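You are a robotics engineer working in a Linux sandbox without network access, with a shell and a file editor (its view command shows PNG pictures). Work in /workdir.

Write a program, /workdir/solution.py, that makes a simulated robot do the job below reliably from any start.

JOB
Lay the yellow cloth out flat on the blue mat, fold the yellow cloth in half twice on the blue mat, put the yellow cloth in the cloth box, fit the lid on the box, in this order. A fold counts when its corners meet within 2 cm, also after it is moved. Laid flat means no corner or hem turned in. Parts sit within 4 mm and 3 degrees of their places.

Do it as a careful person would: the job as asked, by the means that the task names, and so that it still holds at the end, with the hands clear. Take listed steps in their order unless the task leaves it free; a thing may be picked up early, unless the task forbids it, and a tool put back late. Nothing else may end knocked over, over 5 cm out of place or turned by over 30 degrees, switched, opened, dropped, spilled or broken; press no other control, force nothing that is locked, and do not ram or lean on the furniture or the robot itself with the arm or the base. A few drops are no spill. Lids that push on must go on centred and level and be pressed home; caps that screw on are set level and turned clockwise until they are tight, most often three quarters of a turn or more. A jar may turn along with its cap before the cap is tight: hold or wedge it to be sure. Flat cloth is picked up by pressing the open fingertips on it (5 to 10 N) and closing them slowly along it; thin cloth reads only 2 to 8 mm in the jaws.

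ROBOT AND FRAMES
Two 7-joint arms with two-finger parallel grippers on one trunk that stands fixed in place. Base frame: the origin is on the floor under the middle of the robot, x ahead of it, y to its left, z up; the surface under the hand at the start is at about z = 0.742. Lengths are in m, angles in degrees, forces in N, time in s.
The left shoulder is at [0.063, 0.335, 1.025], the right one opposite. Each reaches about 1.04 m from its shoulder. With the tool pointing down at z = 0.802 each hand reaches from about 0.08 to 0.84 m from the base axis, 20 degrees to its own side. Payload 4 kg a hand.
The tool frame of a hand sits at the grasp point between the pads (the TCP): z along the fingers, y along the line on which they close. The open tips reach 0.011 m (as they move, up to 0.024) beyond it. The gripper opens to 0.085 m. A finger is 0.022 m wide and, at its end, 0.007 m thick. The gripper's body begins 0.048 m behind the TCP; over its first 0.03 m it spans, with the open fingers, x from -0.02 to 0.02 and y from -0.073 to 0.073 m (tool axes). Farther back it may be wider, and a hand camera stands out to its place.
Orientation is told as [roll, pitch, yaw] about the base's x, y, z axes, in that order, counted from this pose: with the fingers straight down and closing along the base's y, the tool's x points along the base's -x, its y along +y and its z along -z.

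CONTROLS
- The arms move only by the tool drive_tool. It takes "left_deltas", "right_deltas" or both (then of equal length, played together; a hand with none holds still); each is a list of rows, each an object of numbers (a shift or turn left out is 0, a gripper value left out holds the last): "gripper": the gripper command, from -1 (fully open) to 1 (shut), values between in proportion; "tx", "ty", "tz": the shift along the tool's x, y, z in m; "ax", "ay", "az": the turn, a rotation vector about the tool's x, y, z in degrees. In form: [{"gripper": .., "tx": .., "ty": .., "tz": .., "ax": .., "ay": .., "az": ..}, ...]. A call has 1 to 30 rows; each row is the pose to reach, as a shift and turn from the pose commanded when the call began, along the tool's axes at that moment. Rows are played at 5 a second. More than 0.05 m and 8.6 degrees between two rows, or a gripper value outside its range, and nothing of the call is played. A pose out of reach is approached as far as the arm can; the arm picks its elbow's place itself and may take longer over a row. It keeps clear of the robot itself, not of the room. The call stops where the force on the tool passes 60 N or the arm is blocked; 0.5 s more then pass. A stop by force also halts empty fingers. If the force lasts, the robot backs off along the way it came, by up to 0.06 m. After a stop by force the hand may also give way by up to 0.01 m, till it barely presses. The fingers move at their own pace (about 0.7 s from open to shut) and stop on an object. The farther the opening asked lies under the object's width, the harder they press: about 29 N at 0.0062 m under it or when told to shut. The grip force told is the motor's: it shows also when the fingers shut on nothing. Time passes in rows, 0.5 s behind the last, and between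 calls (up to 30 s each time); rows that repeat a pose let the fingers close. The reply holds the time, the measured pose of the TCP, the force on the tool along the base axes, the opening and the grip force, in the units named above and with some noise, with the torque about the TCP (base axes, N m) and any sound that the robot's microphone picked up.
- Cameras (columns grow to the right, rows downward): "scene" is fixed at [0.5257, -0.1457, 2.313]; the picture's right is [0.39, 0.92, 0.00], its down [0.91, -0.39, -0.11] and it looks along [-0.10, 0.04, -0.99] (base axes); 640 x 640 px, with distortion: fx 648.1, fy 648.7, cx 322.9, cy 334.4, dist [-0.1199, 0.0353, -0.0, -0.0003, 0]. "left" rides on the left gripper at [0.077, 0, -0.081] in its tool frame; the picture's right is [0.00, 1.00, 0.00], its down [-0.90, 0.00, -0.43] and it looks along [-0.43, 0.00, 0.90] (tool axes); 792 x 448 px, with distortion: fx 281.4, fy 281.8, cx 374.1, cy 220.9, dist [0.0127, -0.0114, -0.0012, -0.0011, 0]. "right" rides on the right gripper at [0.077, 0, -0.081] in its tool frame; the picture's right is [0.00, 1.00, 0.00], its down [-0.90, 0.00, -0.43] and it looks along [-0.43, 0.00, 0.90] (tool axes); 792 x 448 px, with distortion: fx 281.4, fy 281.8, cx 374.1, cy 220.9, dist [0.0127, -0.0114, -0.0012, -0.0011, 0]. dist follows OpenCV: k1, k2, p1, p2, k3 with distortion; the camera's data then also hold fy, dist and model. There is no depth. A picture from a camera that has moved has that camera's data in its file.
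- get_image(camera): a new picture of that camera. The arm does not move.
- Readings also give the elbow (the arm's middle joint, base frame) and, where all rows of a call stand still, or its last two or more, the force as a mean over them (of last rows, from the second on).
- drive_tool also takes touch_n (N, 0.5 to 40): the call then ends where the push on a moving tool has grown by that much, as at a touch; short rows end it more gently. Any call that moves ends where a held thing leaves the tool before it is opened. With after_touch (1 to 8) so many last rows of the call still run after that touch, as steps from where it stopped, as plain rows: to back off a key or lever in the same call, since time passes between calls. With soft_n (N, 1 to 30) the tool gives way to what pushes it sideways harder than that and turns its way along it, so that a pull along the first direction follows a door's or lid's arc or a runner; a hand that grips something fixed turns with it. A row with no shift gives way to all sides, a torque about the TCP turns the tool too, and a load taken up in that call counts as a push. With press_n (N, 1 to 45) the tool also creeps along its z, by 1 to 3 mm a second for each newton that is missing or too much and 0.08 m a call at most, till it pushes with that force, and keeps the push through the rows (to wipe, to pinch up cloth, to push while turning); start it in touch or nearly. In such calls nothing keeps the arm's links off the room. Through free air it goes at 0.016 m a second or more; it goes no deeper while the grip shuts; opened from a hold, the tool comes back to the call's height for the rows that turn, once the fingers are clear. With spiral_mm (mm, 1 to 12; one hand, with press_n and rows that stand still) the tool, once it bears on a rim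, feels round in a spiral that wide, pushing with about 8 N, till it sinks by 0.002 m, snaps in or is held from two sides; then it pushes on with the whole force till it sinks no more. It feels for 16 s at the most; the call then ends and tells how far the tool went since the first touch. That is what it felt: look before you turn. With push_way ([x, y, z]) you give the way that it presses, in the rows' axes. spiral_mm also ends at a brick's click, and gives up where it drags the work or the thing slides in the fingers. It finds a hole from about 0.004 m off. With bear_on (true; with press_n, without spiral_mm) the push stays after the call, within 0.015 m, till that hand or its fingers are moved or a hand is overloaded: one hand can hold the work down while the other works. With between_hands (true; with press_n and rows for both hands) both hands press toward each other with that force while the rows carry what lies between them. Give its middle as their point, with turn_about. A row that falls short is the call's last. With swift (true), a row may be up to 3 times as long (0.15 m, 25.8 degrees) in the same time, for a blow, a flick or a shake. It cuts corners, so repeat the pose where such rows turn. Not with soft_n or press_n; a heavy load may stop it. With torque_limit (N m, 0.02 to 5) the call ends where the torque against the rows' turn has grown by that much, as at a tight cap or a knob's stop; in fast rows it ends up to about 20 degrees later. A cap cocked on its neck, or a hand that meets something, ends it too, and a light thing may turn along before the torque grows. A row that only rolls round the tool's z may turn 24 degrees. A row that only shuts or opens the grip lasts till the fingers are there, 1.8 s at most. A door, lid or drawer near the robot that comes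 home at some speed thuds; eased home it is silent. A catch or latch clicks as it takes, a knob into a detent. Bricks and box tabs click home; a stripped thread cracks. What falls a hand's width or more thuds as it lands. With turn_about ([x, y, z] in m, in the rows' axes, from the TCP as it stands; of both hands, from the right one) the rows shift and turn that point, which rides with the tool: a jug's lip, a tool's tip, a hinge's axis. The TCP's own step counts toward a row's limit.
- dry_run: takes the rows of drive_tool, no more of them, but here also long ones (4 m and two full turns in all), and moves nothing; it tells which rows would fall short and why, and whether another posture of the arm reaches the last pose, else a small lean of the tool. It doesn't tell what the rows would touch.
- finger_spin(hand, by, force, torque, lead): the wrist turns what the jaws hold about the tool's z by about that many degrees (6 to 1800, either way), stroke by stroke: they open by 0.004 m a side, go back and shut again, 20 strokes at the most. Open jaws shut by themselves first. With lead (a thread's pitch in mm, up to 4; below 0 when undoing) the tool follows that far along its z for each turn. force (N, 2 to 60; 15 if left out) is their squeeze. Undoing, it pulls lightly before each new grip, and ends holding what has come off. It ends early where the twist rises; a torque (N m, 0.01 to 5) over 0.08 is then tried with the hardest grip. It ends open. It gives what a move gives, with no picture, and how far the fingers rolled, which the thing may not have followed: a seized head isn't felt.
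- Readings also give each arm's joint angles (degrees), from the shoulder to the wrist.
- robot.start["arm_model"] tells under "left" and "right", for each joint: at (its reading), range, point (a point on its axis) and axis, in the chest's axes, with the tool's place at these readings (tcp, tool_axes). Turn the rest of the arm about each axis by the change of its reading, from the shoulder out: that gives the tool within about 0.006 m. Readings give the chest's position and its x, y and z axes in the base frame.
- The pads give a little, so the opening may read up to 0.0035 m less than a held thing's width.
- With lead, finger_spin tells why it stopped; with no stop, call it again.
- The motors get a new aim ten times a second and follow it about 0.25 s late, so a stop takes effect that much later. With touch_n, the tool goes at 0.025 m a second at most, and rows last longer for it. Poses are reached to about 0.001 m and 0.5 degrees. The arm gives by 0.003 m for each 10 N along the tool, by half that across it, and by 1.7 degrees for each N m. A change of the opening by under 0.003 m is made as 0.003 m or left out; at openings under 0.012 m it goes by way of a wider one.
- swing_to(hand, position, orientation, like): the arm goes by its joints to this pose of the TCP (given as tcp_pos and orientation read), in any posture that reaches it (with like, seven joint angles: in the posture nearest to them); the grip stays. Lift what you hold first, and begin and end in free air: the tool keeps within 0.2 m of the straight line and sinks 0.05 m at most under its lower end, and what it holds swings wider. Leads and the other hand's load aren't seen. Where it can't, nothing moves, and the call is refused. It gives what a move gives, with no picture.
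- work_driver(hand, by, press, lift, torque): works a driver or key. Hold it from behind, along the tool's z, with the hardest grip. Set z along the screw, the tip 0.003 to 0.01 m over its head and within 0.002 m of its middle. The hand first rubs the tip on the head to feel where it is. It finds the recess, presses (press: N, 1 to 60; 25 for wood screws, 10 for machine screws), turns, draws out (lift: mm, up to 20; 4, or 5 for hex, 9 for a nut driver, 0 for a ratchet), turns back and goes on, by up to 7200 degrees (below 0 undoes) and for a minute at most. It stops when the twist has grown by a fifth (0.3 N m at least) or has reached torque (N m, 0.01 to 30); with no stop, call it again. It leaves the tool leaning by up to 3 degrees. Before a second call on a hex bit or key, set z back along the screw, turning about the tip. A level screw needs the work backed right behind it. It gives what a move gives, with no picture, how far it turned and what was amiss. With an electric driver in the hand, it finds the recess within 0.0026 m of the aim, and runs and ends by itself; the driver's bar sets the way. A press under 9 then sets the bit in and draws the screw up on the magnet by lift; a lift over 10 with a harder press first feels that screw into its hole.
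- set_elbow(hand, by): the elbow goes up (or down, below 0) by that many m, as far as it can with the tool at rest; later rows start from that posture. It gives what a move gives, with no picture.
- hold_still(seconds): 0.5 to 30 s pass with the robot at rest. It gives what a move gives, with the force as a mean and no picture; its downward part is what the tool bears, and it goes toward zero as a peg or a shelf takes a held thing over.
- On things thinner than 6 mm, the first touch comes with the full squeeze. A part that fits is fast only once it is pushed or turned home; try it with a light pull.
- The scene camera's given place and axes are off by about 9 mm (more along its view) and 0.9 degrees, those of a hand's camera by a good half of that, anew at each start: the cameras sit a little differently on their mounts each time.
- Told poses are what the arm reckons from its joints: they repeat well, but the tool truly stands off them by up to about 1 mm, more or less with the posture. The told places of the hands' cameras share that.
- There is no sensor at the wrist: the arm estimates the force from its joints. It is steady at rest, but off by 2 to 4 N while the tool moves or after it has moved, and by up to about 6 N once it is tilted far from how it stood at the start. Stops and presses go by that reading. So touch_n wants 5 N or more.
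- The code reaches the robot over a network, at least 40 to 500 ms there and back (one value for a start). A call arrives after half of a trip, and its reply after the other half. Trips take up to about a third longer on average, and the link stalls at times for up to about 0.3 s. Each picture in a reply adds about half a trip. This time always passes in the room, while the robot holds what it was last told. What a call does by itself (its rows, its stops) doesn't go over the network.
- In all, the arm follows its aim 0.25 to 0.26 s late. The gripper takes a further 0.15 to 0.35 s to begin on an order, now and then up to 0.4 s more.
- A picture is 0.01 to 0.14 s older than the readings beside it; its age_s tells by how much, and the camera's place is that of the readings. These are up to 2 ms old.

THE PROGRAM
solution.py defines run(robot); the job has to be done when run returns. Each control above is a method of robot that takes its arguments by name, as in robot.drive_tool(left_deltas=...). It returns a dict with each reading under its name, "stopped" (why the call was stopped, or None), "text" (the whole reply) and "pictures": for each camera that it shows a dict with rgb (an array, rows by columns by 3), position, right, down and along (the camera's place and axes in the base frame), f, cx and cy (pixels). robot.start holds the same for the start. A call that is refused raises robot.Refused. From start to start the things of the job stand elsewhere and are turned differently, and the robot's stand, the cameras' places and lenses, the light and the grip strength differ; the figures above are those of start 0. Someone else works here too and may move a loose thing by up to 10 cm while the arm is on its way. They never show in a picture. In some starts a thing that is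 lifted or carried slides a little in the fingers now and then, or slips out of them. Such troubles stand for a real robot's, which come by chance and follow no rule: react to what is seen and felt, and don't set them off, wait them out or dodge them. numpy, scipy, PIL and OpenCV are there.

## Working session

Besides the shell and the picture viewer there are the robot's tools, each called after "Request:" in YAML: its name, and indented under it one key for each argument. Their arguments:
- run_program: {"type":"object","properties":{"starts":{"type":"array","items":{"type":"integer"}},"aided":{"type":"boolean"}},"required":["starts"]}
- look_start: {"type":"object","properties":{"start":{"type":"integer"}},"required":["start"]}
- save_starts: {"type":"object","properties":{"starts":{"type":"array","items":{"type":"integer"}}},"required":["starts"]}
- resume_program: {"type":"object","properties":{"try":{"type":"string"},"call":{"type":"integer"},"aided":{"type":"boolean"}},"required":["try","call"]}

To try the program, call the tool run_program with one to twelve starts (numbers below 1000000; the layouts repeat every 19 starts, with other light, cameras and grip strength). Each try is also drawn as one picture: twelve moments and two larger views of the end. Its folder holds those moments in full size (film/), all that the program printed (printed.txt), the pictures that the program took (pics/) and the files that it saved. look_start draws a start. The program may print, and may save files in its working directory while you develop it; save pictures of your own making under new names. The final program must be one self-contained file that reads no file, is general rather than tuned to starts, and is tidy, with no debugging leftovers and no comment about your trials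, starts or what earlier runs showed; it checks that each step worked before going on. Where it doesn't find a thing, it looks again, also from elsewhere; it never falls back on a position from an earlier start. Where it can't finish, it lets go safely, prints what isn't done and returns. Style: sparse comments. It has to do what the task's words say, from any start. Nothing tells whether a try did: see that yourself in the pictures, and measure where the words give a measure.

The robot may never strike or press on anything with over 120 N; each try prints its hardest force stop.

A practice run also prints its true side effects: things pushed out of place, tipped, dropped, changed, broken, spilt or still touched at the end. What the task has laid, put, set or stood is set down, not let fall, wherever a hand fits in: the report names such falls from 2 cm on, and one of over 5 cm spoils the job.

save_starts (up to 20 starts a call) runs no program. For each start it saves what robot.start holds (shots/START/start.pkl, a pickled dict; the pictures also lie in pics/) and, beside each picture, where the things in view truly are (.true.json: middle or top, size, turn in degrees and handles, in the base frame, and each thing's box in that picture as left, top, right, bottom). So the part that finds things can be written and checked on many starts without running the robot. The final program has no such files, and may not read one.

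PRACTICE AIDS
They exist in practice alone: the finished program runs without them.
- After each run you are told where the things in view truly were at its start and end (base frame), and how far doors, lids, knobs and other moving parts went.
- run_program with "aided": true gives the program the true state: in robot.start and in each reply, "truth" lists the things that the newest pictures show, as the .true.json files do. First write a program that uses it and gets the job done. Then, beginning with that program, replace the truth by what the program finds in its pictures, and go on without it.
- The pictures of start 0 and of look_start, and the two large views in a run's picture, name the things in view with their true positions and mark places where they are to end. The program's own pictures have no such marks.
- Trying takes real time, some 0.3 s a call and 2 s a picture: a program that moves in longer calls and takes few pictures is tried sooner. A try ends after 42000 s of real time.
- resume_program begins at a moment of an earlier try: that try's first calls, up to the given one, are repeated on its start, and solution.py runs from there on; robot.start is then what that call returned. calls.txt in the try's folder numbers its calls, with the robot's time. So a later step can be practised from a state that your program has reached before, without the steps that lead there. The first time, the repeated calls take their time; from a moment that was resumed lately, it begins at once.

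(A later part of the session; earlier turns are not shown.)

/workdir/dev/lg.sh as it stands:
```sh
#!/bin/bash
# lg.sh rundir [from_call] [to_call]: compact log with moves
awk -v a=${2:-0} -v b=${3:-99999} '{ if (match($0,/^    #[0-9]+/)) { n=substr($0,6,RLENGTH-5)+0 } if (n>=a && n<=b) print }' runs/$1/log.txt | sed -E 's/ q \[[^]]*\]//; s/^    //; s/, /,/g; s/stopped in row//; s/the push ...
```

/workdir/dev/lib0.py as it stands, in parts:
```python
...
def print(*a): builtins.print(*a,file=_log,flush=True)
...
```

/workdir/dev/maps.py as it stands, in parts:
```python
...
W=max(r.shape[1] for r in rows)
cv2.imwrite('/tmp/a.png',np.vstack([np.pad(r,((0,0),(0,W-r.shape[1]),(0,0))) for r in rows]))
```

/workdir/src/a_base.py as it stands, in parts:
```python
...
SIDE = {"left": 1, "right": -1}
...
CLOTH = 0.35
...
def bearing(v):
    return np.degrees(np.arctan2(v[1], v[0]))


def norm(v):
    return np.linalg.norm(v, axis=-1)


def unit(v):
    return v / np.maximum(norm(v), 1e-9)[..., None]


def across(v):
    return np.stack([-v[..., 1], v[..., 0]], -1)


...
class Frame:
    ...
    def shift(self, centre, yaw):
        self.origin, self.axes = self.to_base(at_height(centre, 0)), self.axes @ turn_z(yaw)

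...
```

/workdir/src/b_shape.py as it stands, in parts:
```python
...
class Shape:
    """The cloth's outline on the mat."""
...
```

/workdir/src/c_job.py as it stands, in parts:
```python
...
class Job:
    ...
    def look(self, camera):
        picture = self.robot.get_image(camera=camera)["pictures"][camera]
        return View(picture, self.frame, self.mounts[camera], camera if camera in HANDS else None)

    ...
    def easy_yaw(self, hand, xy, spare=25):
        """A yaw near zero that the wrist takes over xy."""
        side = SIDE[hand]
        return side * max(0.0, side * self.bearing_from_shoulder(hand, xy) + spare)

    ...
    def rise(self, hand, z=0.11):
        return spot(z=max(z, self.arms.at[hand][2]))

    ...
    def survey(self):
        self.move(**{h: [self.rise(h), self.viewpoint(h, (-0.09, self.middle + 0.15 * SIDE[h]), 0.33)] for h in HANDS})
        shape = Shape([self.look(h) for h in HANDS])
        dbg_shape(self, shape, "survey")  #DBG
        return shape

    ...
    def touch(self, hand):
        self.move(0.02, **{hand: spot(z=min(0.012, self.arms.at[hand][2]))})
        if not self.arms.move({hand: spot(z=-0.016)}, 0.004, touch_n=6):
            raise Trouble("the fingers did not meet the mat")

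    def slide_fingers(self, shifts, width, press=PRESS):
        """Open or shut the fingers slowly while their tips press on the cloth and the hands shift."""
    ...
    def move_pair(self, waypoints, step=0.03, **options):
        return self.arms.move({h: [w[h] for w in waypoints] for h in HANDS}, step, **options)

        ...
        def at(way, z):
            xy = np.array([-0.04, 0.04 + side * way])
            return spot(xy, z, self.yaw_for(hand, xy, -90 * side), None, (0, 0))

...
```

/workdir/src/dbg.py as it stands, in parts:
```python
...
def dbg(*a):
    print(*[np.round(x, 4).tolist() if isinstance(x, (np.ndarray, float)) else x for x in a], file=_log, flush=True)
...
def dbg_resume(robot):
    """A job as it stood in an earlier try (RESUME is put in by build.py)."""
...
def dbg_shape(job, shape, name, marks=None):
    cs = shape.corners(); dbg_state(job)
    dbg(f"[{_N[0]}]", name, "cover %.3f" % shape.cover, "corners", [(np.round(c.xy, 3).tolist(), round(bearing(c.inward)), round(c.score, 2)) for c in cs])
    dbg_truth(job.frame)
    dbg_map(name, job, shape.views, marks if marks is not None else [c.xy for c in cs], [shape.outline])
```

View /workdir/runs/014_start1/film.png

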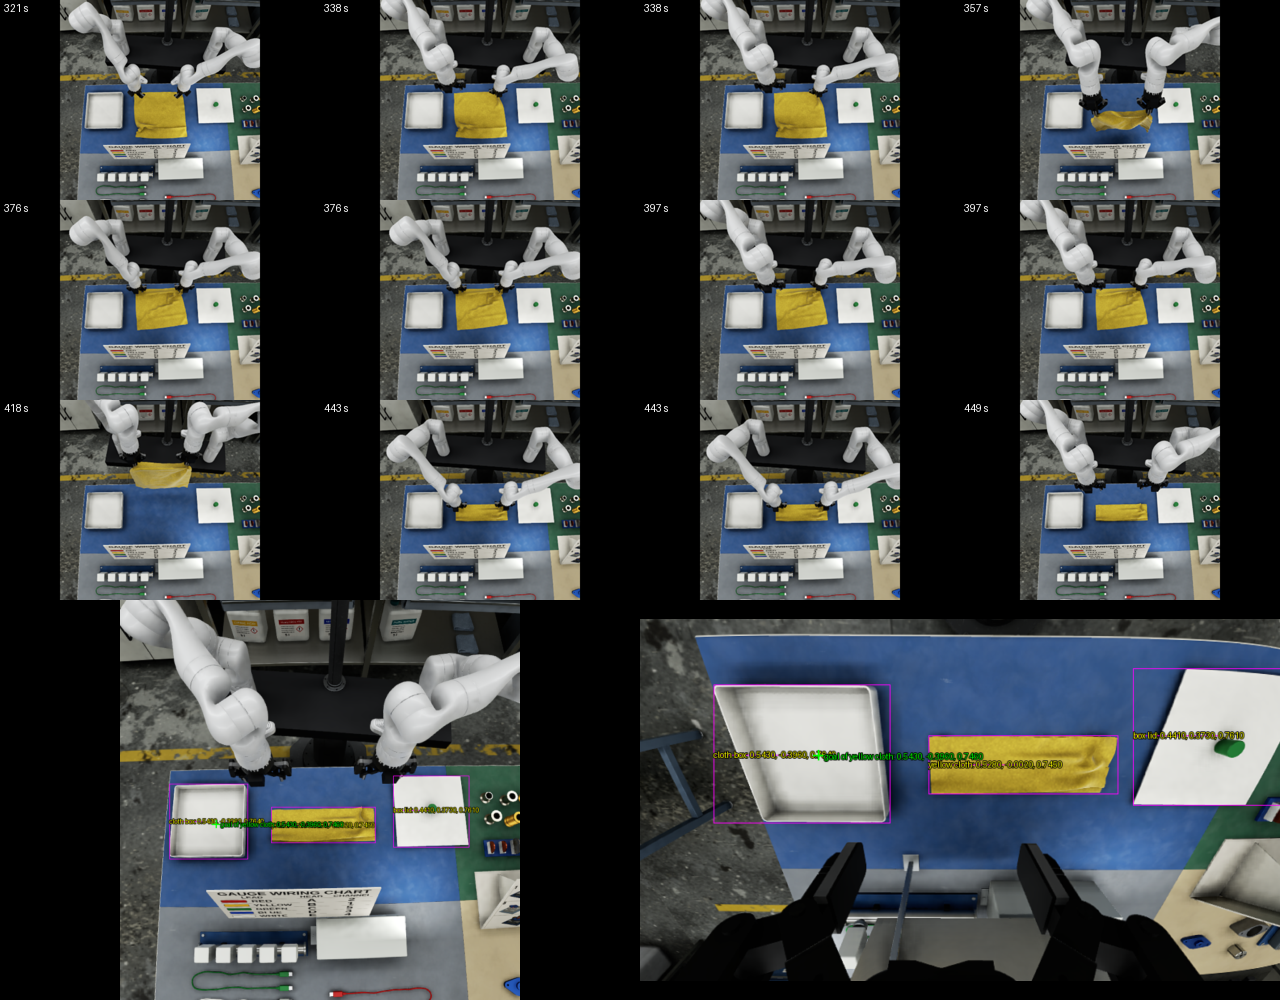

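```bash
cd /workdir && python3 -c "import mujoco" 2>&1 | tail -1; python3 -c "import numba" 2>&1 | tail -1; which gcc g++ cc clang; W=150 dev/lg.sh 013_start1 | grep -v "^#.* [lr] .*w 0.0[3-9]" | awk '/=====/||/TRUE/||/w 0.00/' | sed -E 's/ err [0-9.]+//; s/ t=[0-9.]+//' | grep -v "0.0[0-9]*\] yaw.*TOUCH" | awk '/=====/{n=0} {n++; if (/TRUE/||/=====/||n==4||n==5) print}'
```

```text
ModuleNotFoundError: No module named 'numba'
  TRUE cloth [[-0.178,0.2,0.001],[-0.179,-0.147,0.003],[0.13,-0.132,0.001],[0.134,0.217,0.007]] open 0.9 top 0.028
===== y40
#141 l [-0.1612,0.1534,0.0701] yaw -0 F [-0.5,-0.4,0.3] w 0.002 31.4 
#141 r [-0.1632,-0.1016,0.0694] yaw -0 F [0.4,-1.4,-1.3] w 0.002 31.2 
  TRUE cloth [[-0.181,0.166,0.064],[-0.178,-0.113,0.06],[0.13,-0.132,0.001],[0.134,0.217,0.008]] open 0.86 top 0.086
  TRUE cloth [[-0.185,0.199,0.001],[-0.18,-0.147,0.003],[0.13,-0.132,0.001],[0.134,0.217,0.008]] open 0.91 top 0.018
===== diag50
#154 l [-0.1382,0.1538,0.0702] yaw 46 F [-1.7,0.3,-0.5] w 0.0015 30.4 
#154 r [-0.1342,-0.1005,0.0703] yaw -44 F [0.4,-1.7,-1.9] w 0.002 7.6 
  TRUE cloth [[-0.15,0.168,0.066],[-0.149,-0.106,0.055],[0.133,-0.132,0.001],[0.132,0.214,0.008]] open 0.82 top 0.094which: no gcc in (/usr/local/sbin:/usr/local/bin:/usr/sbin:/usr/bin:/sbin:/bin)
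which: no g++ in (/usr/local/sbin:/usr/local/bin:/usr/sbin:/usr/bin:/sbin:/bin)
which: no cc in (/usr/local/sbin:/usr/local/bin:/usr/sbin:/usr/bin:/sbin:/bin)
which: no clang in (/usr/local/sbin:/usr/local/bin:/usr/sbin:/usr/bin:/sbin:/bin)
```

```bash
mkdir -p /workdir/loc && cd /workdir/loc && cat > model.py <<'E'
"""My own rough cloth model, for design experiments only."""
import mujoco, numpy as np, cv2, time
from scipy.spatial.transform import Rotation
N = 13; P = 0.35 / (N - 1)
def hand_xml(n, y):
    f = lambda s, k: f'''<body name="{n}f{k}" gravcomp="1"><joint name="{n}f{k}" type="slide" axis="0 {s} 0" damping="30" armature="0.3"/>
      <geom type="box" size="0.011 0.0035 0.02" pos="0 {s*0.0035} 0.02" mass="0.05" friction="{FF} 0.005 0.0001" contype="2" conaffinity="1" priority="2" solref="0.004 1" solimp="0.95 0.99 0.001"/></body>'''
    j = ''.join(f'<joint name="{n}{i}" type="{t}" axis="{a}" damping="{d}" armature="{m}"/>' for i, (t, a, d, m) in enumerate(
        [("slide", "1 0 0", 200, 2), ("slide", "0 1 0", 200, 2), ("slide", "0 0 1", 150, 2), ("hinge", "1 0 0", 2, .03), ("hinge", "0 1 0", 2, .03), ("hinge", "0 0 1", 2, .03)]))
    return f'<body name="{n}" gravcomp="1">{j}<inertial pos="0 0 0" mass="0.3" diaginertia="1e-3 1e-3 1e-3"/>{f(1,0)}{f(-1,1)}</body>'
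FF = 1.0
def build(mass=0.03, mu=0.4, young=2e3, cc=0.5, ff=1.0, dt=0.002, eref=0.004, radius=0.001):
    global FF; FF = ff
    act = ''.join(''.join(f'<position joint="{n}{i}" kp="{k}"/>' for i, k in enumerate([6600, 6600, 3300, 60, 60, 60])) +
                  ''.join(f'<position joint="{n}f{k}" kp="9000" forcerange="-30 30"/>' for k in (0, 1)) for n in "LR")
    box = ''.join(f'<geom type="box" size="{s}" pos="{p}" friction="{mu}" priority="1" contype="4" conaffinity="3"/>' for s, p in
                  [("0.125 0.125 0.002", "-0.046 -0.344 0.002"), ("0.125 0.0015 0.0225", "-0.046 -0.2205 0.0225"), ("0.125 0.0015 0.0225", "-0.046 -0.4675 0.0225"),
                   ("0.0015 0.125 0.0225", "0.0775 -0.344 0.0225"), ("0.0015 0.125 0.0225", "-0.1695 -0.344 0.0225")])
    el = f'<elasticity young="{young}" poisson="0" thickness="0.002" damping="0" elastic2d="bend"/>' if young else ''
    return mujoco.MjModel.from_xml_string(f'''<mujoco><option timestep="{dt}" integrator="implicitfast" solver="CG" iterations="60" tolerance="1e-7" jacobian="sparse" viscosity="0" density="0" cone="elliptic" impratio="3"/>
    <size memory="200M"/><worldbody><geom type="plane" size="1 1 1" friction="{mu} 0.005 0.0001" priority="1" contype="4" conaffinity="3" solref="0.004 1"/>{box}
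    <flexcomp name="c" type="grid" count="{N} {N} 1" spacing="{P} {P} {P}" pos="0 0 {radius}" dim="2" mass="{mass}" radius="{radius}">
      <edge equality="true" solref="{eref} 1" solimp="0.95 0.99 0.001" damping="0"/>{el}
      <contact selfcollide="auto" internal="false" friction="{cc} 0.005 0.0001" solref="0.004 1" contype="1" conaffinity="7"/></flexcomp>
    {hand_xml("L", 0.3)}{hand_xml("R", -0.3)}</worldbody><equality><joint joint1="Lf0" joint2="Lf1" solref="0.004 1"/><joint joint1="Rf0" joint2="Rf1" solref="0.004 1"/></equality><actuator>{act}</actuator></mujoco>''')
class Sim:
    def __init__(self, air=1.5, **kw):
        self.m = m = build(**kw); self.d = d = mujoco.MjData(m); self.nv = 3 * N * N
        m.dof_damping[:self.nv] = air * m.body_mass[1]
        self.at = {"left": np.array([0, .4, .2, 0, 0, 0, .04]), "right": np.array([0, -.4, .2, 0, 0, 0, .04])}
        self.rest = m.body_pos[1:1 + N * N].copy(); self.shots = []
        for h in self.at: self.jump(h, self.at[h])
    def q(self, s):
        R = Rotation.from_rotvec([-s[5], s[4], 0], degrees=True) * Rotation.from_euler("z", s[3], degrees=True)
        e = R.as_euler("XYZ"); e[2] += 2 * np.pi * np.round((np.radians(s[3]) - e[2]) / (2 * np.pi))
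        w = s[6] / 2 - (0.004 if s[6] == 0 else 0)
        return np.array([*s[:3], *e, w, w])
    def k(self, h): return 0 if h == "left" else 8
    def jump(self, h, s):
        self.at[h] = np.where(np.isnan(s), self.at[h], s); k = self.k(h); q = self.q(self.at[h])
        self.d.qpos[self.nv + k:self.nv + k + 8] = q; self.d.qvel[self.nv + k:self.nv + k + 8] = 0; self.d.ctrl[k:k + 8] = q; mujoco.mj_forward(self.m, self.d)
    def put(self, V):
        self.d.qpos[:self.nv] = (V.reshape(-1, 3) - self.rest).ravel(); self.d.qvel[:] = 0; mujoco.mj_forward(self.m, self.d)
    @property
    def V(self): return (self.d.qpos[:self.nv].reshape(-1, 3) + self.rest).reshape(N, N, 3)
    def corners(self): return self.V[[0, 0, -1, -1], [-1, 0, 0, -1]]
    def tip(self, h): k = self.nv + self.k(h); return self.d.qpos[k:k + 3].copy()
    def width(self, h): k = self.nv + self.k(h); return self.d.qpos[k + 6] + self.d.qpos[k + 7]
    def force(self, h): k = self.k(h); return -self.d.actuator_force[k:k + 3]
    def wait(self, t): mujoco.mj_step(self.m, self.d, int(t / self.m.opt.timestep))
    def move(self, step=0.03, stop=None, **paths):
        paths = {h: [p] if isinstance(p, np.ndarray) else list(p) for h, p in paths.items()}
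        for k in range(max(map(len, paths.values()))):
            a = {h: self.at[h] for h in paths}
            b = {h: np.where(np.isnan(p[min(k, len(p) - 1)]), a[h], p[min(k, len(p) - 1)]) for h, p in paths.items()}
            rows = max(1, max(int(np.ceil(max(np.linalg.norm(b[h][:3] - a[h][:3]) / step, np.linalg.norm(b[h][3:6] - a[h][3:6]) / 7.5, abs(b[h][6] - a[h][6]) / 0.02) - 1e-6)) for h in paths))
            qa, qb = {h: self.q(a[h]) for h in paths}, {h: self.q(b[h]) for h in paths}
            for i in range(1, rows * 20 + 1):
                u = i / rows / 20
                for h in paths:
                    self.at[h] = a[h] + u * (b[h] - a[h]) if i < rows * 20 else b[h]
                    c = self.k(h); self.d.ctrl[c:c + 8] = qa[h] + u * (qb[h] - qa[h])
                self.wait(0.01)
                if stop and stop(): return True
        self.wait(0.25)
    def cover(self):
        im = np.zeros((1200, 1200), np.uint8); V = self.V.reshape(-1, 3)
        for t in self.m.flex_elem.reshape(-1, 3): cv2.fillConvexPoly(im, np.int32((V[t, :2] * 1000 + 600) * 16), 1, 8, 4)
        return im.sum() / 351.0 ** 2
    def shot(self, name, eye=(-35, 25), centre=None, scale=520, size=(300, 250)):
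        V = self.V.reshape(-1, 3); c = V.mean(0) if centre is None else np.array(centre)
        az, el = np.radians(eye); f = -np.array([np.cos(el) * np.cos(az), np.cos(el) * np.sin(az), np.sin(el)])
        r = np.array([-np.sin(az), np.cos(az), 0]); u = np.cross(r, f); S = 2
        im = np.full((size[1] * S, size[0] * S, 3), (150, 100, 60), np.uint8)
        pr = lambda p: np.stack([(p - c) @ r * scale + size[0] / 2, -(p - c) @ u * scale + size[1] / 2], -1) * S
        tris = [(V[t], None) for t in self.m.flex_elem.reshape(-1, 3)]
        for g in range(self.m.ngeom):
            if self.m.geom_type[g] == 6:
                K = self.d.geom_xpos[g] + (np.array([[i, j, k] for i in (-1, 1) for j in (-1, 1) for k in (-1, 1)]) * self.m.geom_size[g]) @ self.d.geom_xmat[g].reshape(3, 3).T
                for a, b, c2, d2 in ((0, 1, 3, 2), (4, 5, 7, 6), (0, 1, 5, 4), (2, 3, 7, 6), (0, 2, 6, 4), (1, 3, 7, 5)):
                    tris += [(K[[a, b, c2]], g), (K[[a, c2, d2]], g)]
        Z = np.full(im.shape[:2], 9.0)
        for T, g in tris:
            p = pr(T); lo = np.maximum(np.floor(p.min(0)).astype(int), 0); hi = np.minimum(np.ceil(p.max(0)).astype(int) + 1, im.shape[1::-1])
            if (hi <= lo).any(): continue
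            M = np.array([p[1] - p[0], p[2] - p[0]])
            if abs(np.linalg.det(M)) < 1e-3: continue
            X = np.stack(np.meshgrid(np.arange(lo[0], hi[0]), np.arange(lo[1], hi[1])), -1) - p[0]; B = X @ np.linalg.inv(M)
            e = np.minimum(B.min(-1), 1 - B.sum(-1)); dz = T @ f; z = dz[0] + B @ (dz[1:] - dz[0]); zz = Z[lo[1]:hi[1], lo[0]:hi[0]]; ok = (e >= 0) & (z < zz)
            n = np.cross(T[1] - T[0], T[2] - T[0]); n /= np.linalg.norm(n); sh = 0.45 + 0.55 * abs(n @ np.array([0.3, 0.35, 0.88]))
            col = np.array((40, 210, 240) if n @ f < 0 else (60, 140, 245)) if g is None else np.array((70, 70, 70) if self.m.geom_bodyid[g] else (230, 230, 230))
            zz[ok] = z[ok]; im[lo[1]:hi[1], lo[0]:hi[0]][ok] = (col * sh * np.where((e < 0.025) & (g is None), 0.8, 1)[..., None])[ok]
        for k in self.corners(): cv2.circle(im, tuple(np.int32(pr(k))), 4, (0, 0, 255), -1)
        im = cv2.resize(im, size, interpolation=cv2.INTER_AREA); cv2.putText(im, name, (3, 12), 0, 0.42, (255, 255, 255), 1); self.shots.append(im)
    def top(self, name): self.shot(f"{name} {self.cover():.2f}", (0, 89.9))
def save(shots, path="/tmp/a.png", cols=6):
    shots = shots + [np.zeros_like(shots[0])] * (-len(shots) % cols)
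    cv2.imwrite(path, np.vstack([np.hstack(shots[i:i + cols]) for i in range(0, len(shots), cols)]))
def spot(xy=None, z=None, yaw=None, grip=None, tilt=None):
    nan = np.nan
    return np.array([*((nan, nan) if xy is None else xy[:2]), nan if z is None else z, nan if yaw is None else yaw, *((nan, nan) if tilt is None else tilt), nan if grip is None else grip], float)
HANDS = ("left", "right"); SIDE = {"left": 1, "right": -1}
def drape(length, share=1.0, slip=0.4):
    lying = length * share * np.array([1e-6, 0.03, 0.1, 0.3, 0.5, 0.7, 0.85, 1]); pull, hanging = slip * lying, length - lying
    return np.stack([lying + pull * np.arcsinh(hanging / pull), np.hypot(hanging, pull) - pull], 1)
def r3(x): return np.round(x, 3).tolist()
E
cat > t1.py <<'E'
from model import *
import sys
s = Sim(**eval("dict(%s)" % (sys.argv[1] if len(sys.argv) > 1 else ""))); t0 = time.time()
def pinch(pl, w=0.04, press=0.002):
    for h, (xy, yaw, sh) in pl.items(): s.jump(h, spot(xy, 0.01, yaw, w, (0, 0)))
    s.move(0.01, **{h: spot(z=0.002 - press) for h in pl})
    s.move(0.003, **{h: spot(np.array(xy) + sh, grip=0.002) for h, (xy, yaw, sh) in pl.items()})
    s.move(**{h: spot(grip=0) for h in pl})
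def release(pl, w=0.05):
    s.move(0.01, **{h: spot(z=0.0005) for h in pl})
    s.move(0.003, **{h: spot(s.at[h][:2] + sh, grip=w) for h, sh in pl.items()})
    s.move(**{h: spot(z=0.05) for h in pl})
pair = lambda x, z, gap, tilt=0: {h: spot((x, SIDE[h] * gap / 2), z, tilt=(tilt, 0)) for h in HANDS}
def mp(ws, step=0.03, **k): return s.move(step, **k, **{h: [w[h] for w in ws] for h in HANDS})
pinch({h: ((-0.175 + 0.016, SIDE[h] * (0.175 - 0.027)), 0, np.array([0, -SIDE[h] * 0.014])) for h in HANDS})
s.shot("pinch"); s.move(0.015, **{h: spot(z=0.07) for h in HANDS}); s.shot("lift")
print([r3(s.tip(h)) for h in HANDS], [round(s.width(h), 4) for h in HANDS], r3(s.corners()))
mp([pair(0.05, 0.39, 0.25, 0)]); mp([pair(0.05, 0.39, 0.4)], 0.004, stop=lambda: abs(s.force("left")[1]) > 3)
gap = s.tip("left")[1] - s.tip("right")[1]; s.wait(1); s.shot("hang"); s.shot("hang", (-90, 0)); print(gap, r3(s.corners()), s.V[..., 2].max())
mp([pair(0.16, 0.38, gap, -25)] * 3 + [pair(0.15 - a * 1.03, z + 0.008, gap, -25 * z / 0.334) for a, z in drape(0.334)], 0.025)
s.top("laid"); release({h: np.array([0, SIDE[h] * 0.025]) for h in HANDS}); s.top("rel"); print(r3(s.corners()))
print("sim", s.d.time, "real", time.time() - t0); save(s.shots)
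E
timeout 500 python3 t1.py
```

```text
[[-0.159, 0.134, 0.07], [-0.159, -0.134, 0.07]] [np.float64(-0.008), np.float64(-0.008)] [[-0.174, 0.176, 0.001], [-0.173, -0.174, 0.001], [0.177, -0.173, 0.001], [0.176, 0.177, 0.001]]
0.25066553210236636 [[-0.175, 0.175, 0.001], [-0.173, -0.175, 0.001], [0.177, -0.173, 0.001], [0.175, 0.177, 0.001]] 0.0033251667687396813
[[-0.176, 0.175, 0.001], [-0.174, -0.175, 0.001], [0.176, -0.172, 0.001], [0.174, 0.178, 0.001]]
sim 17.090000000001407 real 7.869399070739746
```

```bash
cd /workdir/loc && python3 - <<'E'
s=open('model.py').read()
s=s.replace('''    def wait(self, t): mujoco''','''    def assist(self, hands, force=0.25):
        self.d.qfrc_applied[:] = 0
        for h in hands:
            a = self.at[h]; R = Rotation.from_euler("z", a[3], degrees=True).as_matrix(); loc = (self.V.reshape(-1, 3) - a[:3]) @ R
            self.d.qfrc_applied[2:self.nv:3] += force * ((abs(loc[:, 0]) < 0.02) & (abs(loc[:, 1]) < a[6] / 2 - 0.004) & (abs(loc[:, 2]) < 0.03))
    def wait(self, t): mujoco''')
s=s.replace('<joint joint1="Rf0" joint2="Rf1" solref="0.004 1"/></equality>','<joint joint1="Rf0" joint2="Rf1" solref="0.004 1"/></equality>').replace('damping="30" armature="0.3"','damping="30" armature="0.3" range="0 0.05" solreflimit="0.004 1"')
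open('model.py','w').write(s)
s=open('t1.py').read()
s=s.replace('''    s.move(0.003, **{h: spot(np.array(xy) + sh, grip=0.002) for h, (xy, yaw, sh) in pl.items()})
    s.move(**{h: spot(grip=0) for h in pl})''','''    s.assist(pl)
    s.move(0.003, **{h: spot(np.array(xy) + sh, grip=0.002) for h, (xy, yaw, sh) in pl.items()})
    s.move(**{h: spot(grip=0) for h in pl}); s.assist([])''')
open('t1.py','w').write(s)
E
timeout 500 python3 t1.py
```

```text
[[-0.159, 0.134, 0.07], [-0.159, -0.134, 0.07]] [np.float64(-0.0003), np.float64(-0.0003)] [[-0.082, 0.2, 6.924], [0.026, 0.364, 7.037], [-0.205, 0.13, 6.989], [-0.23, 0.016, 6.835]]
0.25066783542078364 [[0.018, 0.112, 0.359], [0.096, 0.102, 0.094], [-0.002, 0.16, 0.027], [0.073, -0.008, 0.242]] 0.43390150437929464
[[-0.185, 0.204, 0.056], [0.106, 0.145, 0.001], [0.061, 0.151, 0.001], [-0.102, -0.026, 0.001]]
sim 17.090000000001407 real 8.231927156448364
```

View /tmp/a.png

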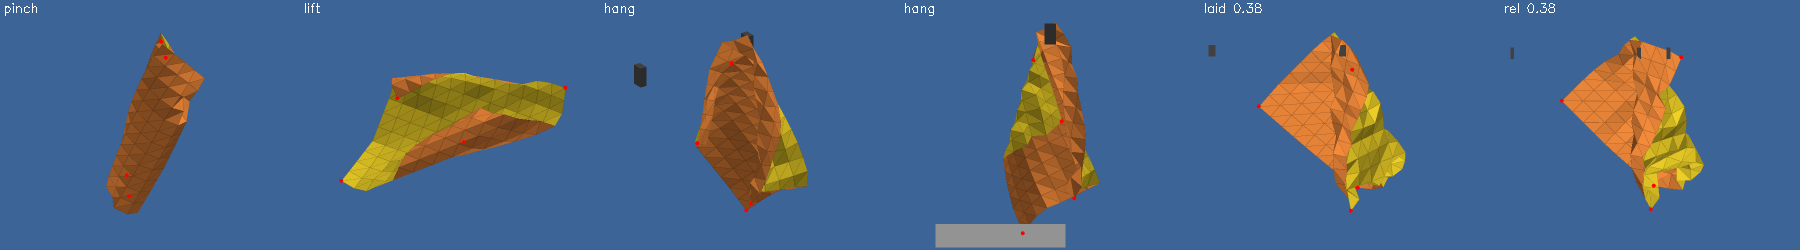

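```bash
cd /workdir/loc && python3 - <<'E'
s=open('model.py').read()
s=s.replace('priority="2" solref="0.004 1" solimp="0.95 0.99 0.001"','priority="2" solref="0.004 1" solimp="{IMP} {IMP} 0.001"')
s=s.replace('contype="4" conaffinity="3" solref="0.004 1"/>{box}','contype="4" conaffinity="3" solref="0.004 1" solimp="0.95 {imp} 0.0005"/>{box}')
s=s.replace('<edge equality="true" solref="{eref} 1" solimp="0.95 0.99 0.001"','<edge equality="true" solref="{eref} 1" solimp="{e0} {e1} 0.002"')
s=s.replace('solref="0.004 1" contype="1" conaffinity="7"','solref="0.004 1" solimp="0.95 {imp} 0.0005" contype="1" conaffinity="7"')
s=s.replace('radius=0.001):\n    global FF; FF = ff','radius=0.001, imp=0.999, e0=0.95, e1=0.995, solver="CG", it=80):\n    global FF, IMP; FF = ff; IMP = imp')
s=s.replace('solver="CG" iterations="60"','solver="{solver}" iterations="{it}"').replace('force=0.25','force=0.04')
open('model.py','w').write(s)
E
timeout 500 python3 t1.py
```

```text
[[-0.159, 0.134, 0.07], [-0.159, -0.134, 0.07]] [np.float64(-0.0003), np.float64(-0.0003)] [[-0.9, -0.282, 0.251], [-0.845, -0.359, 0.25], [-0.96, -0.246, 0.242], [-0.904, -0.29, 0.217]]
0.25066553360994026 [[-0.823, 0.226, 0.202], [-0.953, 0.057, 0.134], [-0.86, 0.12, 0.124], [-0.766, 0.301, 0.165]] 0.21407792350340688
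[[-1.481, 1.577, 0.137], [-1.291, 1.586, 0.101], [-1.488, 1.546, 0.099], [-1.552, 1.594, 0.138]]
sim 17.090000000001407 real 23.177808046340942
```

View /tmp/a.png

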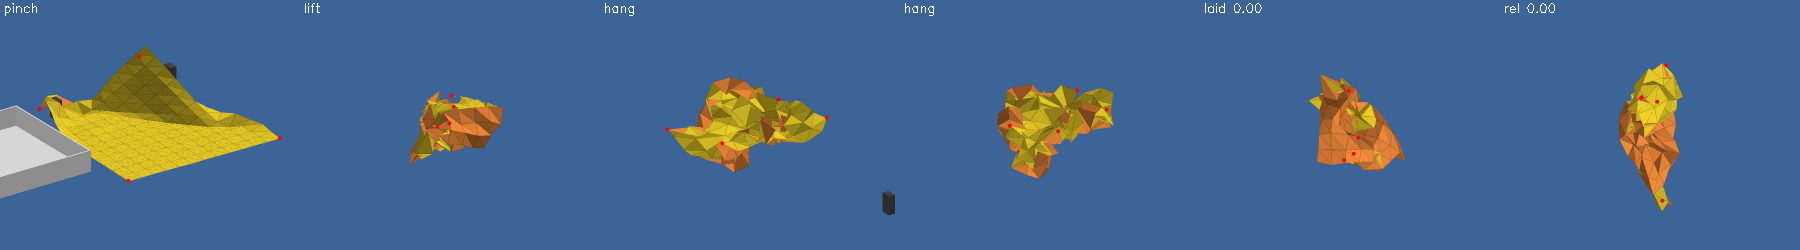

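```bash
cd /workdir/loc && python3 - <<'E'
s=open('model.py').read()
a=s.index('def hand_xml'); b=s.index('    def cover(self)')
new='''def build(mass=0.03, mu=0.4, young=2e3, cc=0.5, dt=0.002, eref=0.004, radius=0.001, e0=0.95, e1=0.99):
    box = ''.join(f'<geom type="box" size="{s}" pos="{p}" friction="{mu}" priority="1"/>' for s, p in
                  [("0.125 0.125 0.002", "-0.046 -0.344 0.002"), ("0.125 0.0015 0.0225", "-0.046 -0.2205 0.0225"), ("0.125 0.0015 0.0225", "-0.046 -0.4675 0.0225"),
                   ("0.0015 0.125 0.0225", "0.0775 -0.344 0.0225"), ("0.0015 0.125 0.0225", "-0.1695 -0.344 0.0225")])
    el = f'<elasticity young="{young}" poisson="0" thickness="0.002" damping="0" elastic2d="bend"/>' if young else ''
    hands = ''.join('<body mocap="true" pos="0 0 1"><geom type="box" size="0.011 0.008 0.02" pos="0 0 0.02" contype="0" conaffinity="0"/></body>' for n in "LR")
    return mujoco.MjModel.from_xml_string(f\'\'\'<mujoco><option timestep="{dt}" integrator="implicitfast" solver="CG" iterations="60" tolerance="1e-8" jacobian="sparse"/>
    <size memory="200M"/><worldbody><geom type="plane" size="1 1 1" friction="{mu} 0.005 0.0001" priority="1" solref="0.004 1"/>{box}
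    <flexcomp name="c" type="grid" count="{N} {N} 1" spacing="{P} {P} {P}" pos="0 0 {radius}" dim="2" mass="{mass}" radius="{radius}">
      <edge equality="true" solref="{eref} 1" solimp="{e0} {e1} 0.001"/>{el}
      <contact selfcollide="auto" internal="false" friction="{cc} 0.005 0.0001" solref="0.004 1"/></flexcomp>{hands}</worldbody></mujoco>\'\'\')
def rot(s): return (Rotation.from_rotvec([-s[5], s[4], 0], degrees=True) * Rotation.from_euler("z", s[3], degrees=True))
class Sim:
    def __init__(self, air=1.5, **kw):
        self.m = m = build(**kw); self.d = d = mujoco.MjData(m); self.nv = 3 * N * N
        m.dof_damping[:] = air * m.body_mass[1]
        self.at = {"left": np.array([0, .4, .2, 0, 0, 0, .04]), "right": np.array([0, -.4, .2, 0, 0, 0, .04])}
        self.rest = m.body_pos[1:1 + N * N].copy(); self.shots = []; self.held = {}; self.wait(0.05)
    def jump(self, h, s): self.at[h] = np.where(np.isnan(s), self.at[h], s)
    def put(self, V):
        self.d.qpos[:] = (V.reshape(-1, 3) - self.rest).ravel(); self.d.qvel[:] = 0; mujoco.mj_forward(self.m, self.d)
    @property
    def V(self): return (self.d.qpos.reshape(-1, 3) + self.rest).reshape(N, N, 3)
    def corners(self): return self.V[[0, 0, -1, -1], [-1, 0, 0, -1]]
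    def grab(self, h, ids):
        ids = np.array(ids); self.held[h] = [ids, rot(self.at[h]).inv().apply(self.V.reshape(-1, 3)[ids] - self.at[h][:3])]
        self.m.dof_armature.reshape(-1, 3)[ids] = 5
    def drop(self, h): ids = self.held.pop(h)[0]; self.m.dof_armature.reshape(-1, 3)[ids] = 0; self.d.qvel.reshape(-1, 3)[ids] = 0
    def force(self, h): return self.d.qfrc_constraint.reshape(-1, 3)[self.held[h][0]].sum(0)
    def wait(self, t):
        for _ in range(int(round(t / 0.01))):
            for h, (ids, loc) in self.held.items():
                self.d.qvel.reshape(-1, 3)[ids] = (self.at[h][:3] + rot(self.at[h]).apply(loc) - self.V.reshape(-1, 3)[ids]) / 0.02
            mujoco.mj_step(self.m, self.d, int(round(0.01 / self.m.opt.timestep)))
    def move(self, step=0.03, stop=None, **paths):
        paths = {h: [p] if isinstance(p, np.ndarray) else list(p) for h, p in paths.items()}
        for k in range(max(map(len, paths.values()))):
            a = {h: self.at[h] for h in paths}
            b = {h: np.where(np.isnan(p[min(k, len(p) - 1)]), a[h], p[min(k, len(p) - 1)]) for h, p in paths.items()}
            rows = max(1, max(int(np.ceil(max(np.linalg.norm(b[h][:3] - a[h][:3]) / step, np.linalg.norm(b[h][3:6] - a[h][3:6]) / 7.5) - 1e-6)) for h in paths))
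            for i in range(1, rows * 20 + 1):
                for h in paths: self.at[h] = a[h] + i / rows / 20 * (b[h] - a[h])
                self.wait(0.01)
                if stop and stop(): return True
        self.wait(0.4)
    def under(self, h, half=0.045):
        """Vertices between and under the open fingers: three columns, two rows, all layers."""
        loc = rot(self.at[h] * [1, 1, 1, 1, 0, 0, 1]).inv().apply(self.V.reshape(-1, 3) - self.at[h][:3])
        return np.where((abs(loc[:, 0]) < 0.022) & (abs(loc[:, 1]) < half) & (loc[:, 2] < 0.015))[0]
    def pleat(self, hands, shifts, a0, a1, time=1.0):
        """Turn the held panels from angle a0 to a1 about the pleat's apex while the hands shift."""
        start = {h: self.at[h].copy() for h in hands}
        for u in np.linspace(0, 1, int(time * 100)):
            a = np.radians(a0 + u * (a1 - a0))
            for h in hands:
                f = self.flat[h]; y = f[:, 1] - self.apex[h]; sg = np.sign(np.round(y / P)); lay = f[:, 2] - f[:, 2].min() + 0.001
                self.at[h][:2] = start[h][:2] + np.asarray(shifts[h]) * (np.cos(np.radians(a0)) - np.cos(a)) / (np.cos(np.radians(a0)) - np.cos(np.radians(a1)))
                self.at[h][2] = 0.013 * np.sin(a)
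                loc = np.stack([f[:, 0], y * np.cos(a) + sg * lay * np.sin(a), (P - abs(y)) * np.sin(a) + lay * (np.cos(a) if 1 else 1) + (sg == 0) * lay * np.sin(a) - self.at[h][2]], -1)
                self.held[h][1] = (rot(self.at[h]).inv() * rot(self.at[h] * [1, 1, 1, 1, 0, 0, 1])).apply(loc)
            self.wait(0.01)
        self.wait(0.3)
    flat, apex = {}, {}
    def pinch(self, pl, angle=78):
        """pl: hand -> (xy of the apex, yaw, way in which the hand shifts, tilt)."""
        for h, (xy, yaw, way, tilt) in pl.items():
            self.jump(h, spot(xy, 0, yaw, 0, tilt)); self.grab(h, self.under(h))
            self.flat[h] = rot(self.at[h] * [1, 1, 1, 1, 0, 0, 1]).inv().apply(self.V.reshape(-1, 3)[self.held[h][0]] - self.at[h][:3])
            y = self.flat[h][:, 1]; self.apex[h] = y[abs(y) < 0.016].mean()
        self.pleat(pl, {h: np.array(pl[h][2]) * P * (1 - np.cos(np.radians(angle))) for h in pl}, 0, angle)
    def release(self, ways, angle=78, end=10):
        self.move(0.01, **{h: spot(z=0.013) for h in ways})
        self.pleat(ways, {h: np.array(w) * P * (np.cos(np.radians(end)) - np.cos(np.radians(angle))) for h, w in ways.items()}, angle, end)
        for h in ways: self.drop(h); self.at[h][2] = 0.3
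        self.wait(0.7)
'''
s=s[:a]+new+s[b:]
s=s.replace('''        V = self.V.reshape(-1, 3); c = V.mean(0)''','''        for i, h in enumerate(HANDS): self.d.mocap_pos[i] = self.at[h][:3] + [0, 0, 0 if h in self.held else 9]; self.d.mocap_quat[i] = np.roll(rot(self.at[h]).as_quat(), 1)
        mujoco.mj_kinematics(self.m, self.d)
        V = self.V.reshape(-1, 3); c = V.mean(0)''').replace("Z = np.full(im.shape[:2], 9.0)","Z = np.full(im.shape[:2], 99.0)").replace("            if self.m.geom_type[g] == 6:","            if self.m.geom_type[g] == 6 and self.d.geom_xpos[g][2] < 5:")
s+='''
pair = lambda x, z, gap, tilt=0, y=0: {h: spot((x, y + SIDE[h] * gap / 2), z, tilt=(tilt, 0)) for h in HANDS}
def mp(s, ws, step=0.03, **k): return s.move(step, **k, **{h: [w[h] for w in ws] for h in HANDS})
def args():
    import sys
    return eval("dict(%s)" % (sys.argv[1] if len(sys.argv) > 1 else ""))
'''
open('model.py','w').write(s)
E
cat > t1.py <<'E'
from model import *
shots = []
for kw in (dict(), dict(young=2e4), dict(young=0, mu=0.25)):
    s = Sim(**kw); t0 = time.time()
    s.pinch({h: ((-0.175 + 0.016, SIDE[h] * (0.175 - P)), 0, (0, -SIDE[h]), (0, 0)) for h in HANDS})
    s.shot("pinch"); s.move(0.015, **{h: spot(z=0.07) for h in HANDS}); s.shot("lift")
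    gap = s.at["left"][1] - s.at["right"][1]
    mp(s, [pair(0.05, 0.39, gap)]); s.wait(1); s.shot("hang"); s.shot("hang", (-90, 0)); print(gap, r3(s.corners()), s.V[..., 2].max(), s.force("left"))
    mp(s, [pair(0.16, 0.38, gap, -25)] * 3 + [pair(0.15 - a * 1.03, z + 0.016, gap, -25 * z / 0.334) for a, z in drape(0.334)], 0.025)
    s.top("laid"); s.release({h: (0, SIDE[h]) for h in HANDS}); s.top("rel"); print(r3(s.corners()))
    print("sim", s.d.time, "real", time.time() - t0); shots += s.shots
save(shots)
E
timeout 500 python3 t1.py
```

```text
0.2454615152977026 [[0.036, 0.136, 0.371], [0.033, -0.134, 0.371], [0.044, -0.159, 0.034], [0.06, 0.147, 0.032]] 0.3800281701919413 [ 0.00390052 -0.00093706 -0.00040289]
[[-0.208, 0.175, 0.001], [-0.203, -0.17, 0.001], [0.077, -0.114, 0.0], [0.084, 0.168, 0.001]]
sim 15.950000000001996 real 6.995972394943237
0.2454615152977026 [[0.036, 0.138, 0.371], [0.034, -0.135, 0.371], [0.046, -0.16, 0.034], [0.066, 0.171, 0.034]] 0.3795940538475568 [ 3.64550143e-03 -8.61997421e-06  6.87581735e-04]
[[-0.212, 0.176, 0.001], [-0.206, -0.174, 0.001], [0.055, -0.082, -0.0], [0.138, 0.182, 0.005]]
sim 15.950000000001996 real 7.0536603927612305
0.2454615152977026 [[0.036, 0.136, 0.371], [0.034, -0.135, 0.371], [0.053, -0.135, 0.033], [0.062, 0.137, 0.032]] 0.37976632810224586 [ 0.00377904 -0.00051573 -0.00049356]
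[[-0.199, 0.172, 0.001], [-0.206, -0.174, 0.001], [0.053, -0.121, 0.001], [0.062, 0.091, 0.001]]
sim 15.950000000001996 real 7.063023567199707
```

View /tmp/a.png

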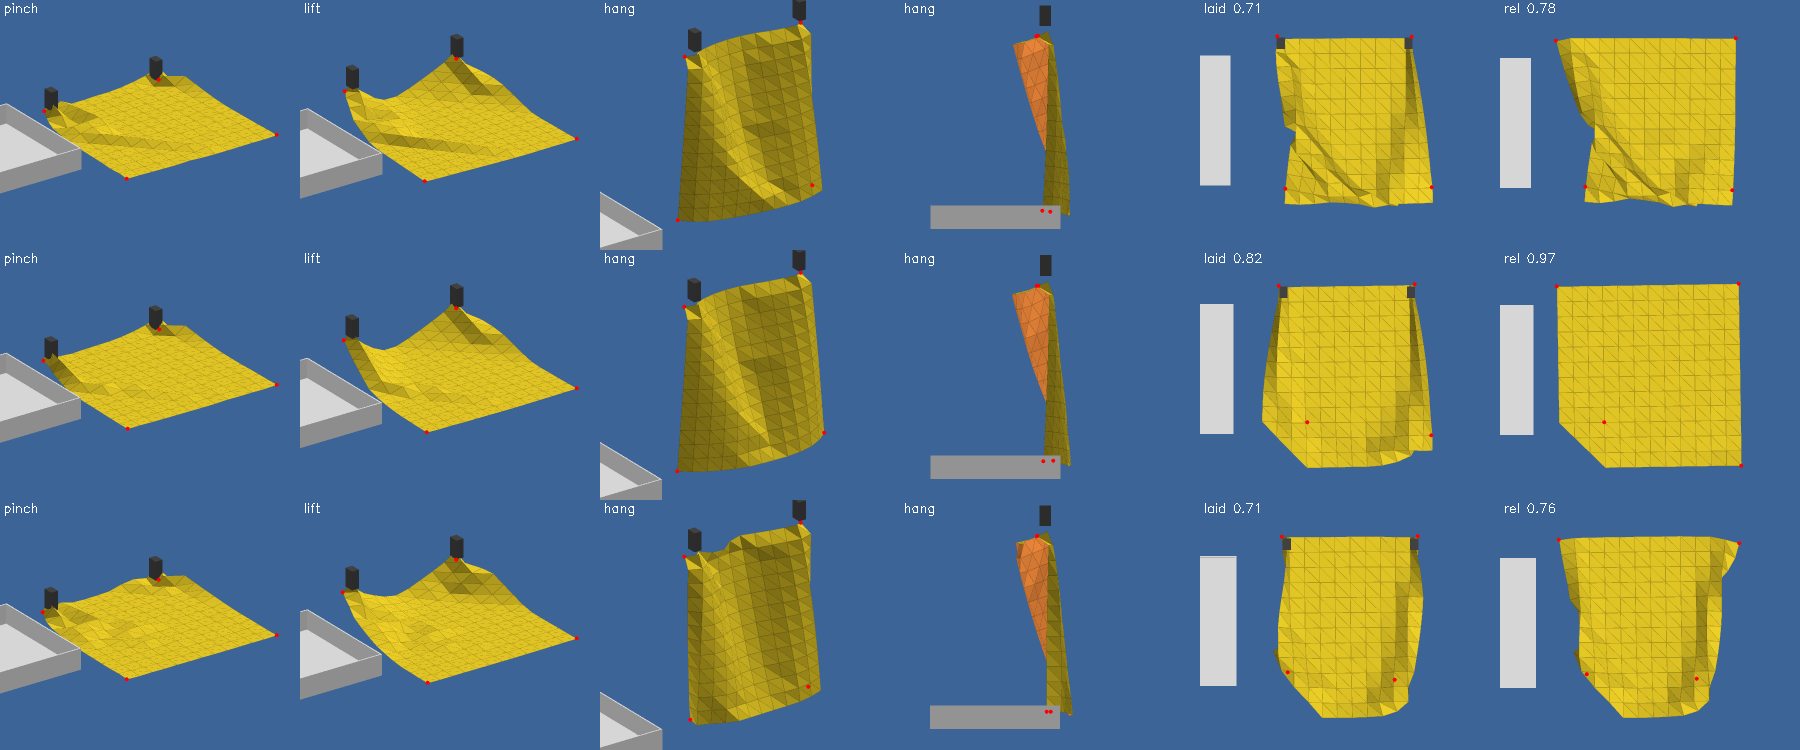

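```bash
cd /workdir && cat > dev/x4.py <<'E'

def four(shape):
    cs = sorted(shape.corners()[:4], key=lambda c: c.xy[0])
    return [dict(zip(HANDS, sorted(p, key=lambda c: -c.xy[1]))) for p in (cs[:2], cs[2:])]

def stretch(job, pair, length):
    arms = job.arms
    way = unit(pair["left"].xy - pair["right"].xy); slack = length - norm(pair["left"].xy - pair["right"].xy)
    xy = {h: c.xy + 0.024 * c.inward for h, c in pair.items()}
    job.move(**{h: [job.rise(h, 0.06), spot(xy[h], 0.06, job.easy_yaw(h, xy[h], 10), 0, (0, 0)), spot(z=0.02)] for h in HANDS})
    for h in HANDS: job.touch(h)
    job.move(0.008, **{h: [spot(z=arms.at[h][2] - 0.0012), spot(xy[h] + SIDE[h] * way * (slack / 2 + 0.003))] for h in HANDS})
    job.move(0.02, **{h: spot(z=0.06) for h in HANDS})

def flatten(job):
    shape = job.survey()
    for k in range(2):
        near, far = four(shape)
        stretch(job, {"left": near["left"], "right": far["right"]} if k else {"left": far["left"], "right": near["right"]}, CLOTH * 2 ** 0.5)
        shape = job.survey()
    return shape

def run(robot):
    job = dbg_resume(robot); arms = job.arms
    try:
        shape = flatten(job)
        near, far = four(shape)
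        dbg("===== B")
        ey = unit(far["left"].xy - far["right"].xy); ex = -across(ey); rot = bearing(ex)
        xy = {h: far[h].xy - 0.027 * ex - SIDE[h] * 0.016 * ey for h in HANDS}
        job.move(0.04, **{h: [job.rise(h, 0.06), spot(xy[h], 0.06, rot + SIDE[h] * 90, 0.04, (0, 0)), spot(z=0.012)] for h in HANDS})
        for h in HANDS: job.touch(h)
        job.slide_fingers({h: -ex * 0.02 for h in HANDS}, 0)
        job.move(0.015, **{h: spot(z=0.07) for h in HANDS})
        dbg_shape(job, Shape([job.look(h) for h in HANDS]), "lift")
        gap = job.gap() - 0.003; m = job.middle
        P = lambda x, z: {h: spot((x, m + SIDE[h] * gap / 2), z, SIDE[h] * 90) for h in HANDS}
        job.move_pair([P(-0.05, 0.25), P(-0.2, 0.36)]); arms.wait(1)
        dbg_shape(job, Shape([job.look(h) for h in HANDS]), "hang")
        job.move_pair([P(-0.22, 0.33), P(-0.05, 0.2), P(0.06, 0.08), P(0.11, 0.035), P(0.13, 0.02)], 0.025)
        dbg_shape(job, Shape([job.look(h) for h in HANDS]), "low")
        for h in HANDS: job.touch(h)
        job.slide_fingers({h: np.array([0.0275, 0]) for h in HANDS}, 0.055, 0.0018)
        job.move(0.02, **{h: spot(z=0.06) for h in HANDS})
        job.survey()
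    except Exception:
        dbg(_tb.format_exc()); print(_tb.format_exc()[-60:])
E
python3 build.py dev/x4.py --resume=012_start1:134
```

```text
1029 lines
```

Request:
resume_program:
  try: "012_start1"
  call: 134
  aided: true

```text
start 1: the program ran to its end; ended at 406 s after 44 calls; force stops 0; side effects: viewport cloth is still touched; picture: runs/015_start1/film.png
truly, at the start (base frame, m): yellow cloth middle [0.502, -0.035, 0.761], its own corners [[0.467, -0.006, 0.743], [0.407, -0.074, 0.745], [0.493, -0.112, 0.743], [0.623, 0.081, 0.743]], 27% lying open; blue mat top [0.556, -0.048, 0.742], turned -174.0 degrees; cloth box top [0.543, -0.396, 0.746], turned -84.0 degrees; box lid middle [0.572, 0.291, 0.761], turned 13.0 degrees; cloth box middle [0.543, -0.396, 0.764], turned -84.0 degrees
truly, at the end (base frame, m): yellow cloth middle [0.555, -0.006, 0.744], its own corners [[0.363, 0.153, 0.743], [0.397, -0.2, 0.746], [0.74, -0.168, 0.743], [0.714, 0.184, 0.746]], 99% lying open; blue mat top [0.556, -0.048, 0.742], turned -174.0 degrees; cloth box top [0.543, -0.396, 0.746], turned -84.0 degrees; box lid middle [0.441, 0.373, 0.761], turned 5.0 degrees; cloth box middle [0.543, -0.396, 0.764], turned -84.0 degrees; green gauge plug middle [1.019, -0.089, 0.749], turned 6.0 degrees; green gauge plug middle [1.062, -0.085, 0.749], turned 6.0 degrees; green gauge lead middle [1.057, -0.255, 0.745]; red gauge plug middle [1.067, 0.085, 0.749], turned -174.0 degrees; red gauge lead middle [1.072, 0.255, 0.745]; white gauge plug middle [1.103, -0.081, 0.749], turned 6.0 degrees; red gauge plug middle [1.11, 0.089, 0.749], turned -174.0 degrees; white gauge plug middle [1.146, -0.077, 0.749], turned 6.0 degrees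; white gauge lead middle [1.141, -0.247, 0.745]; small copper blank middle [0.561, 0.588, 0.77], turned 6.0 degrees
ething outside); the commanded pose is now the measured one
```

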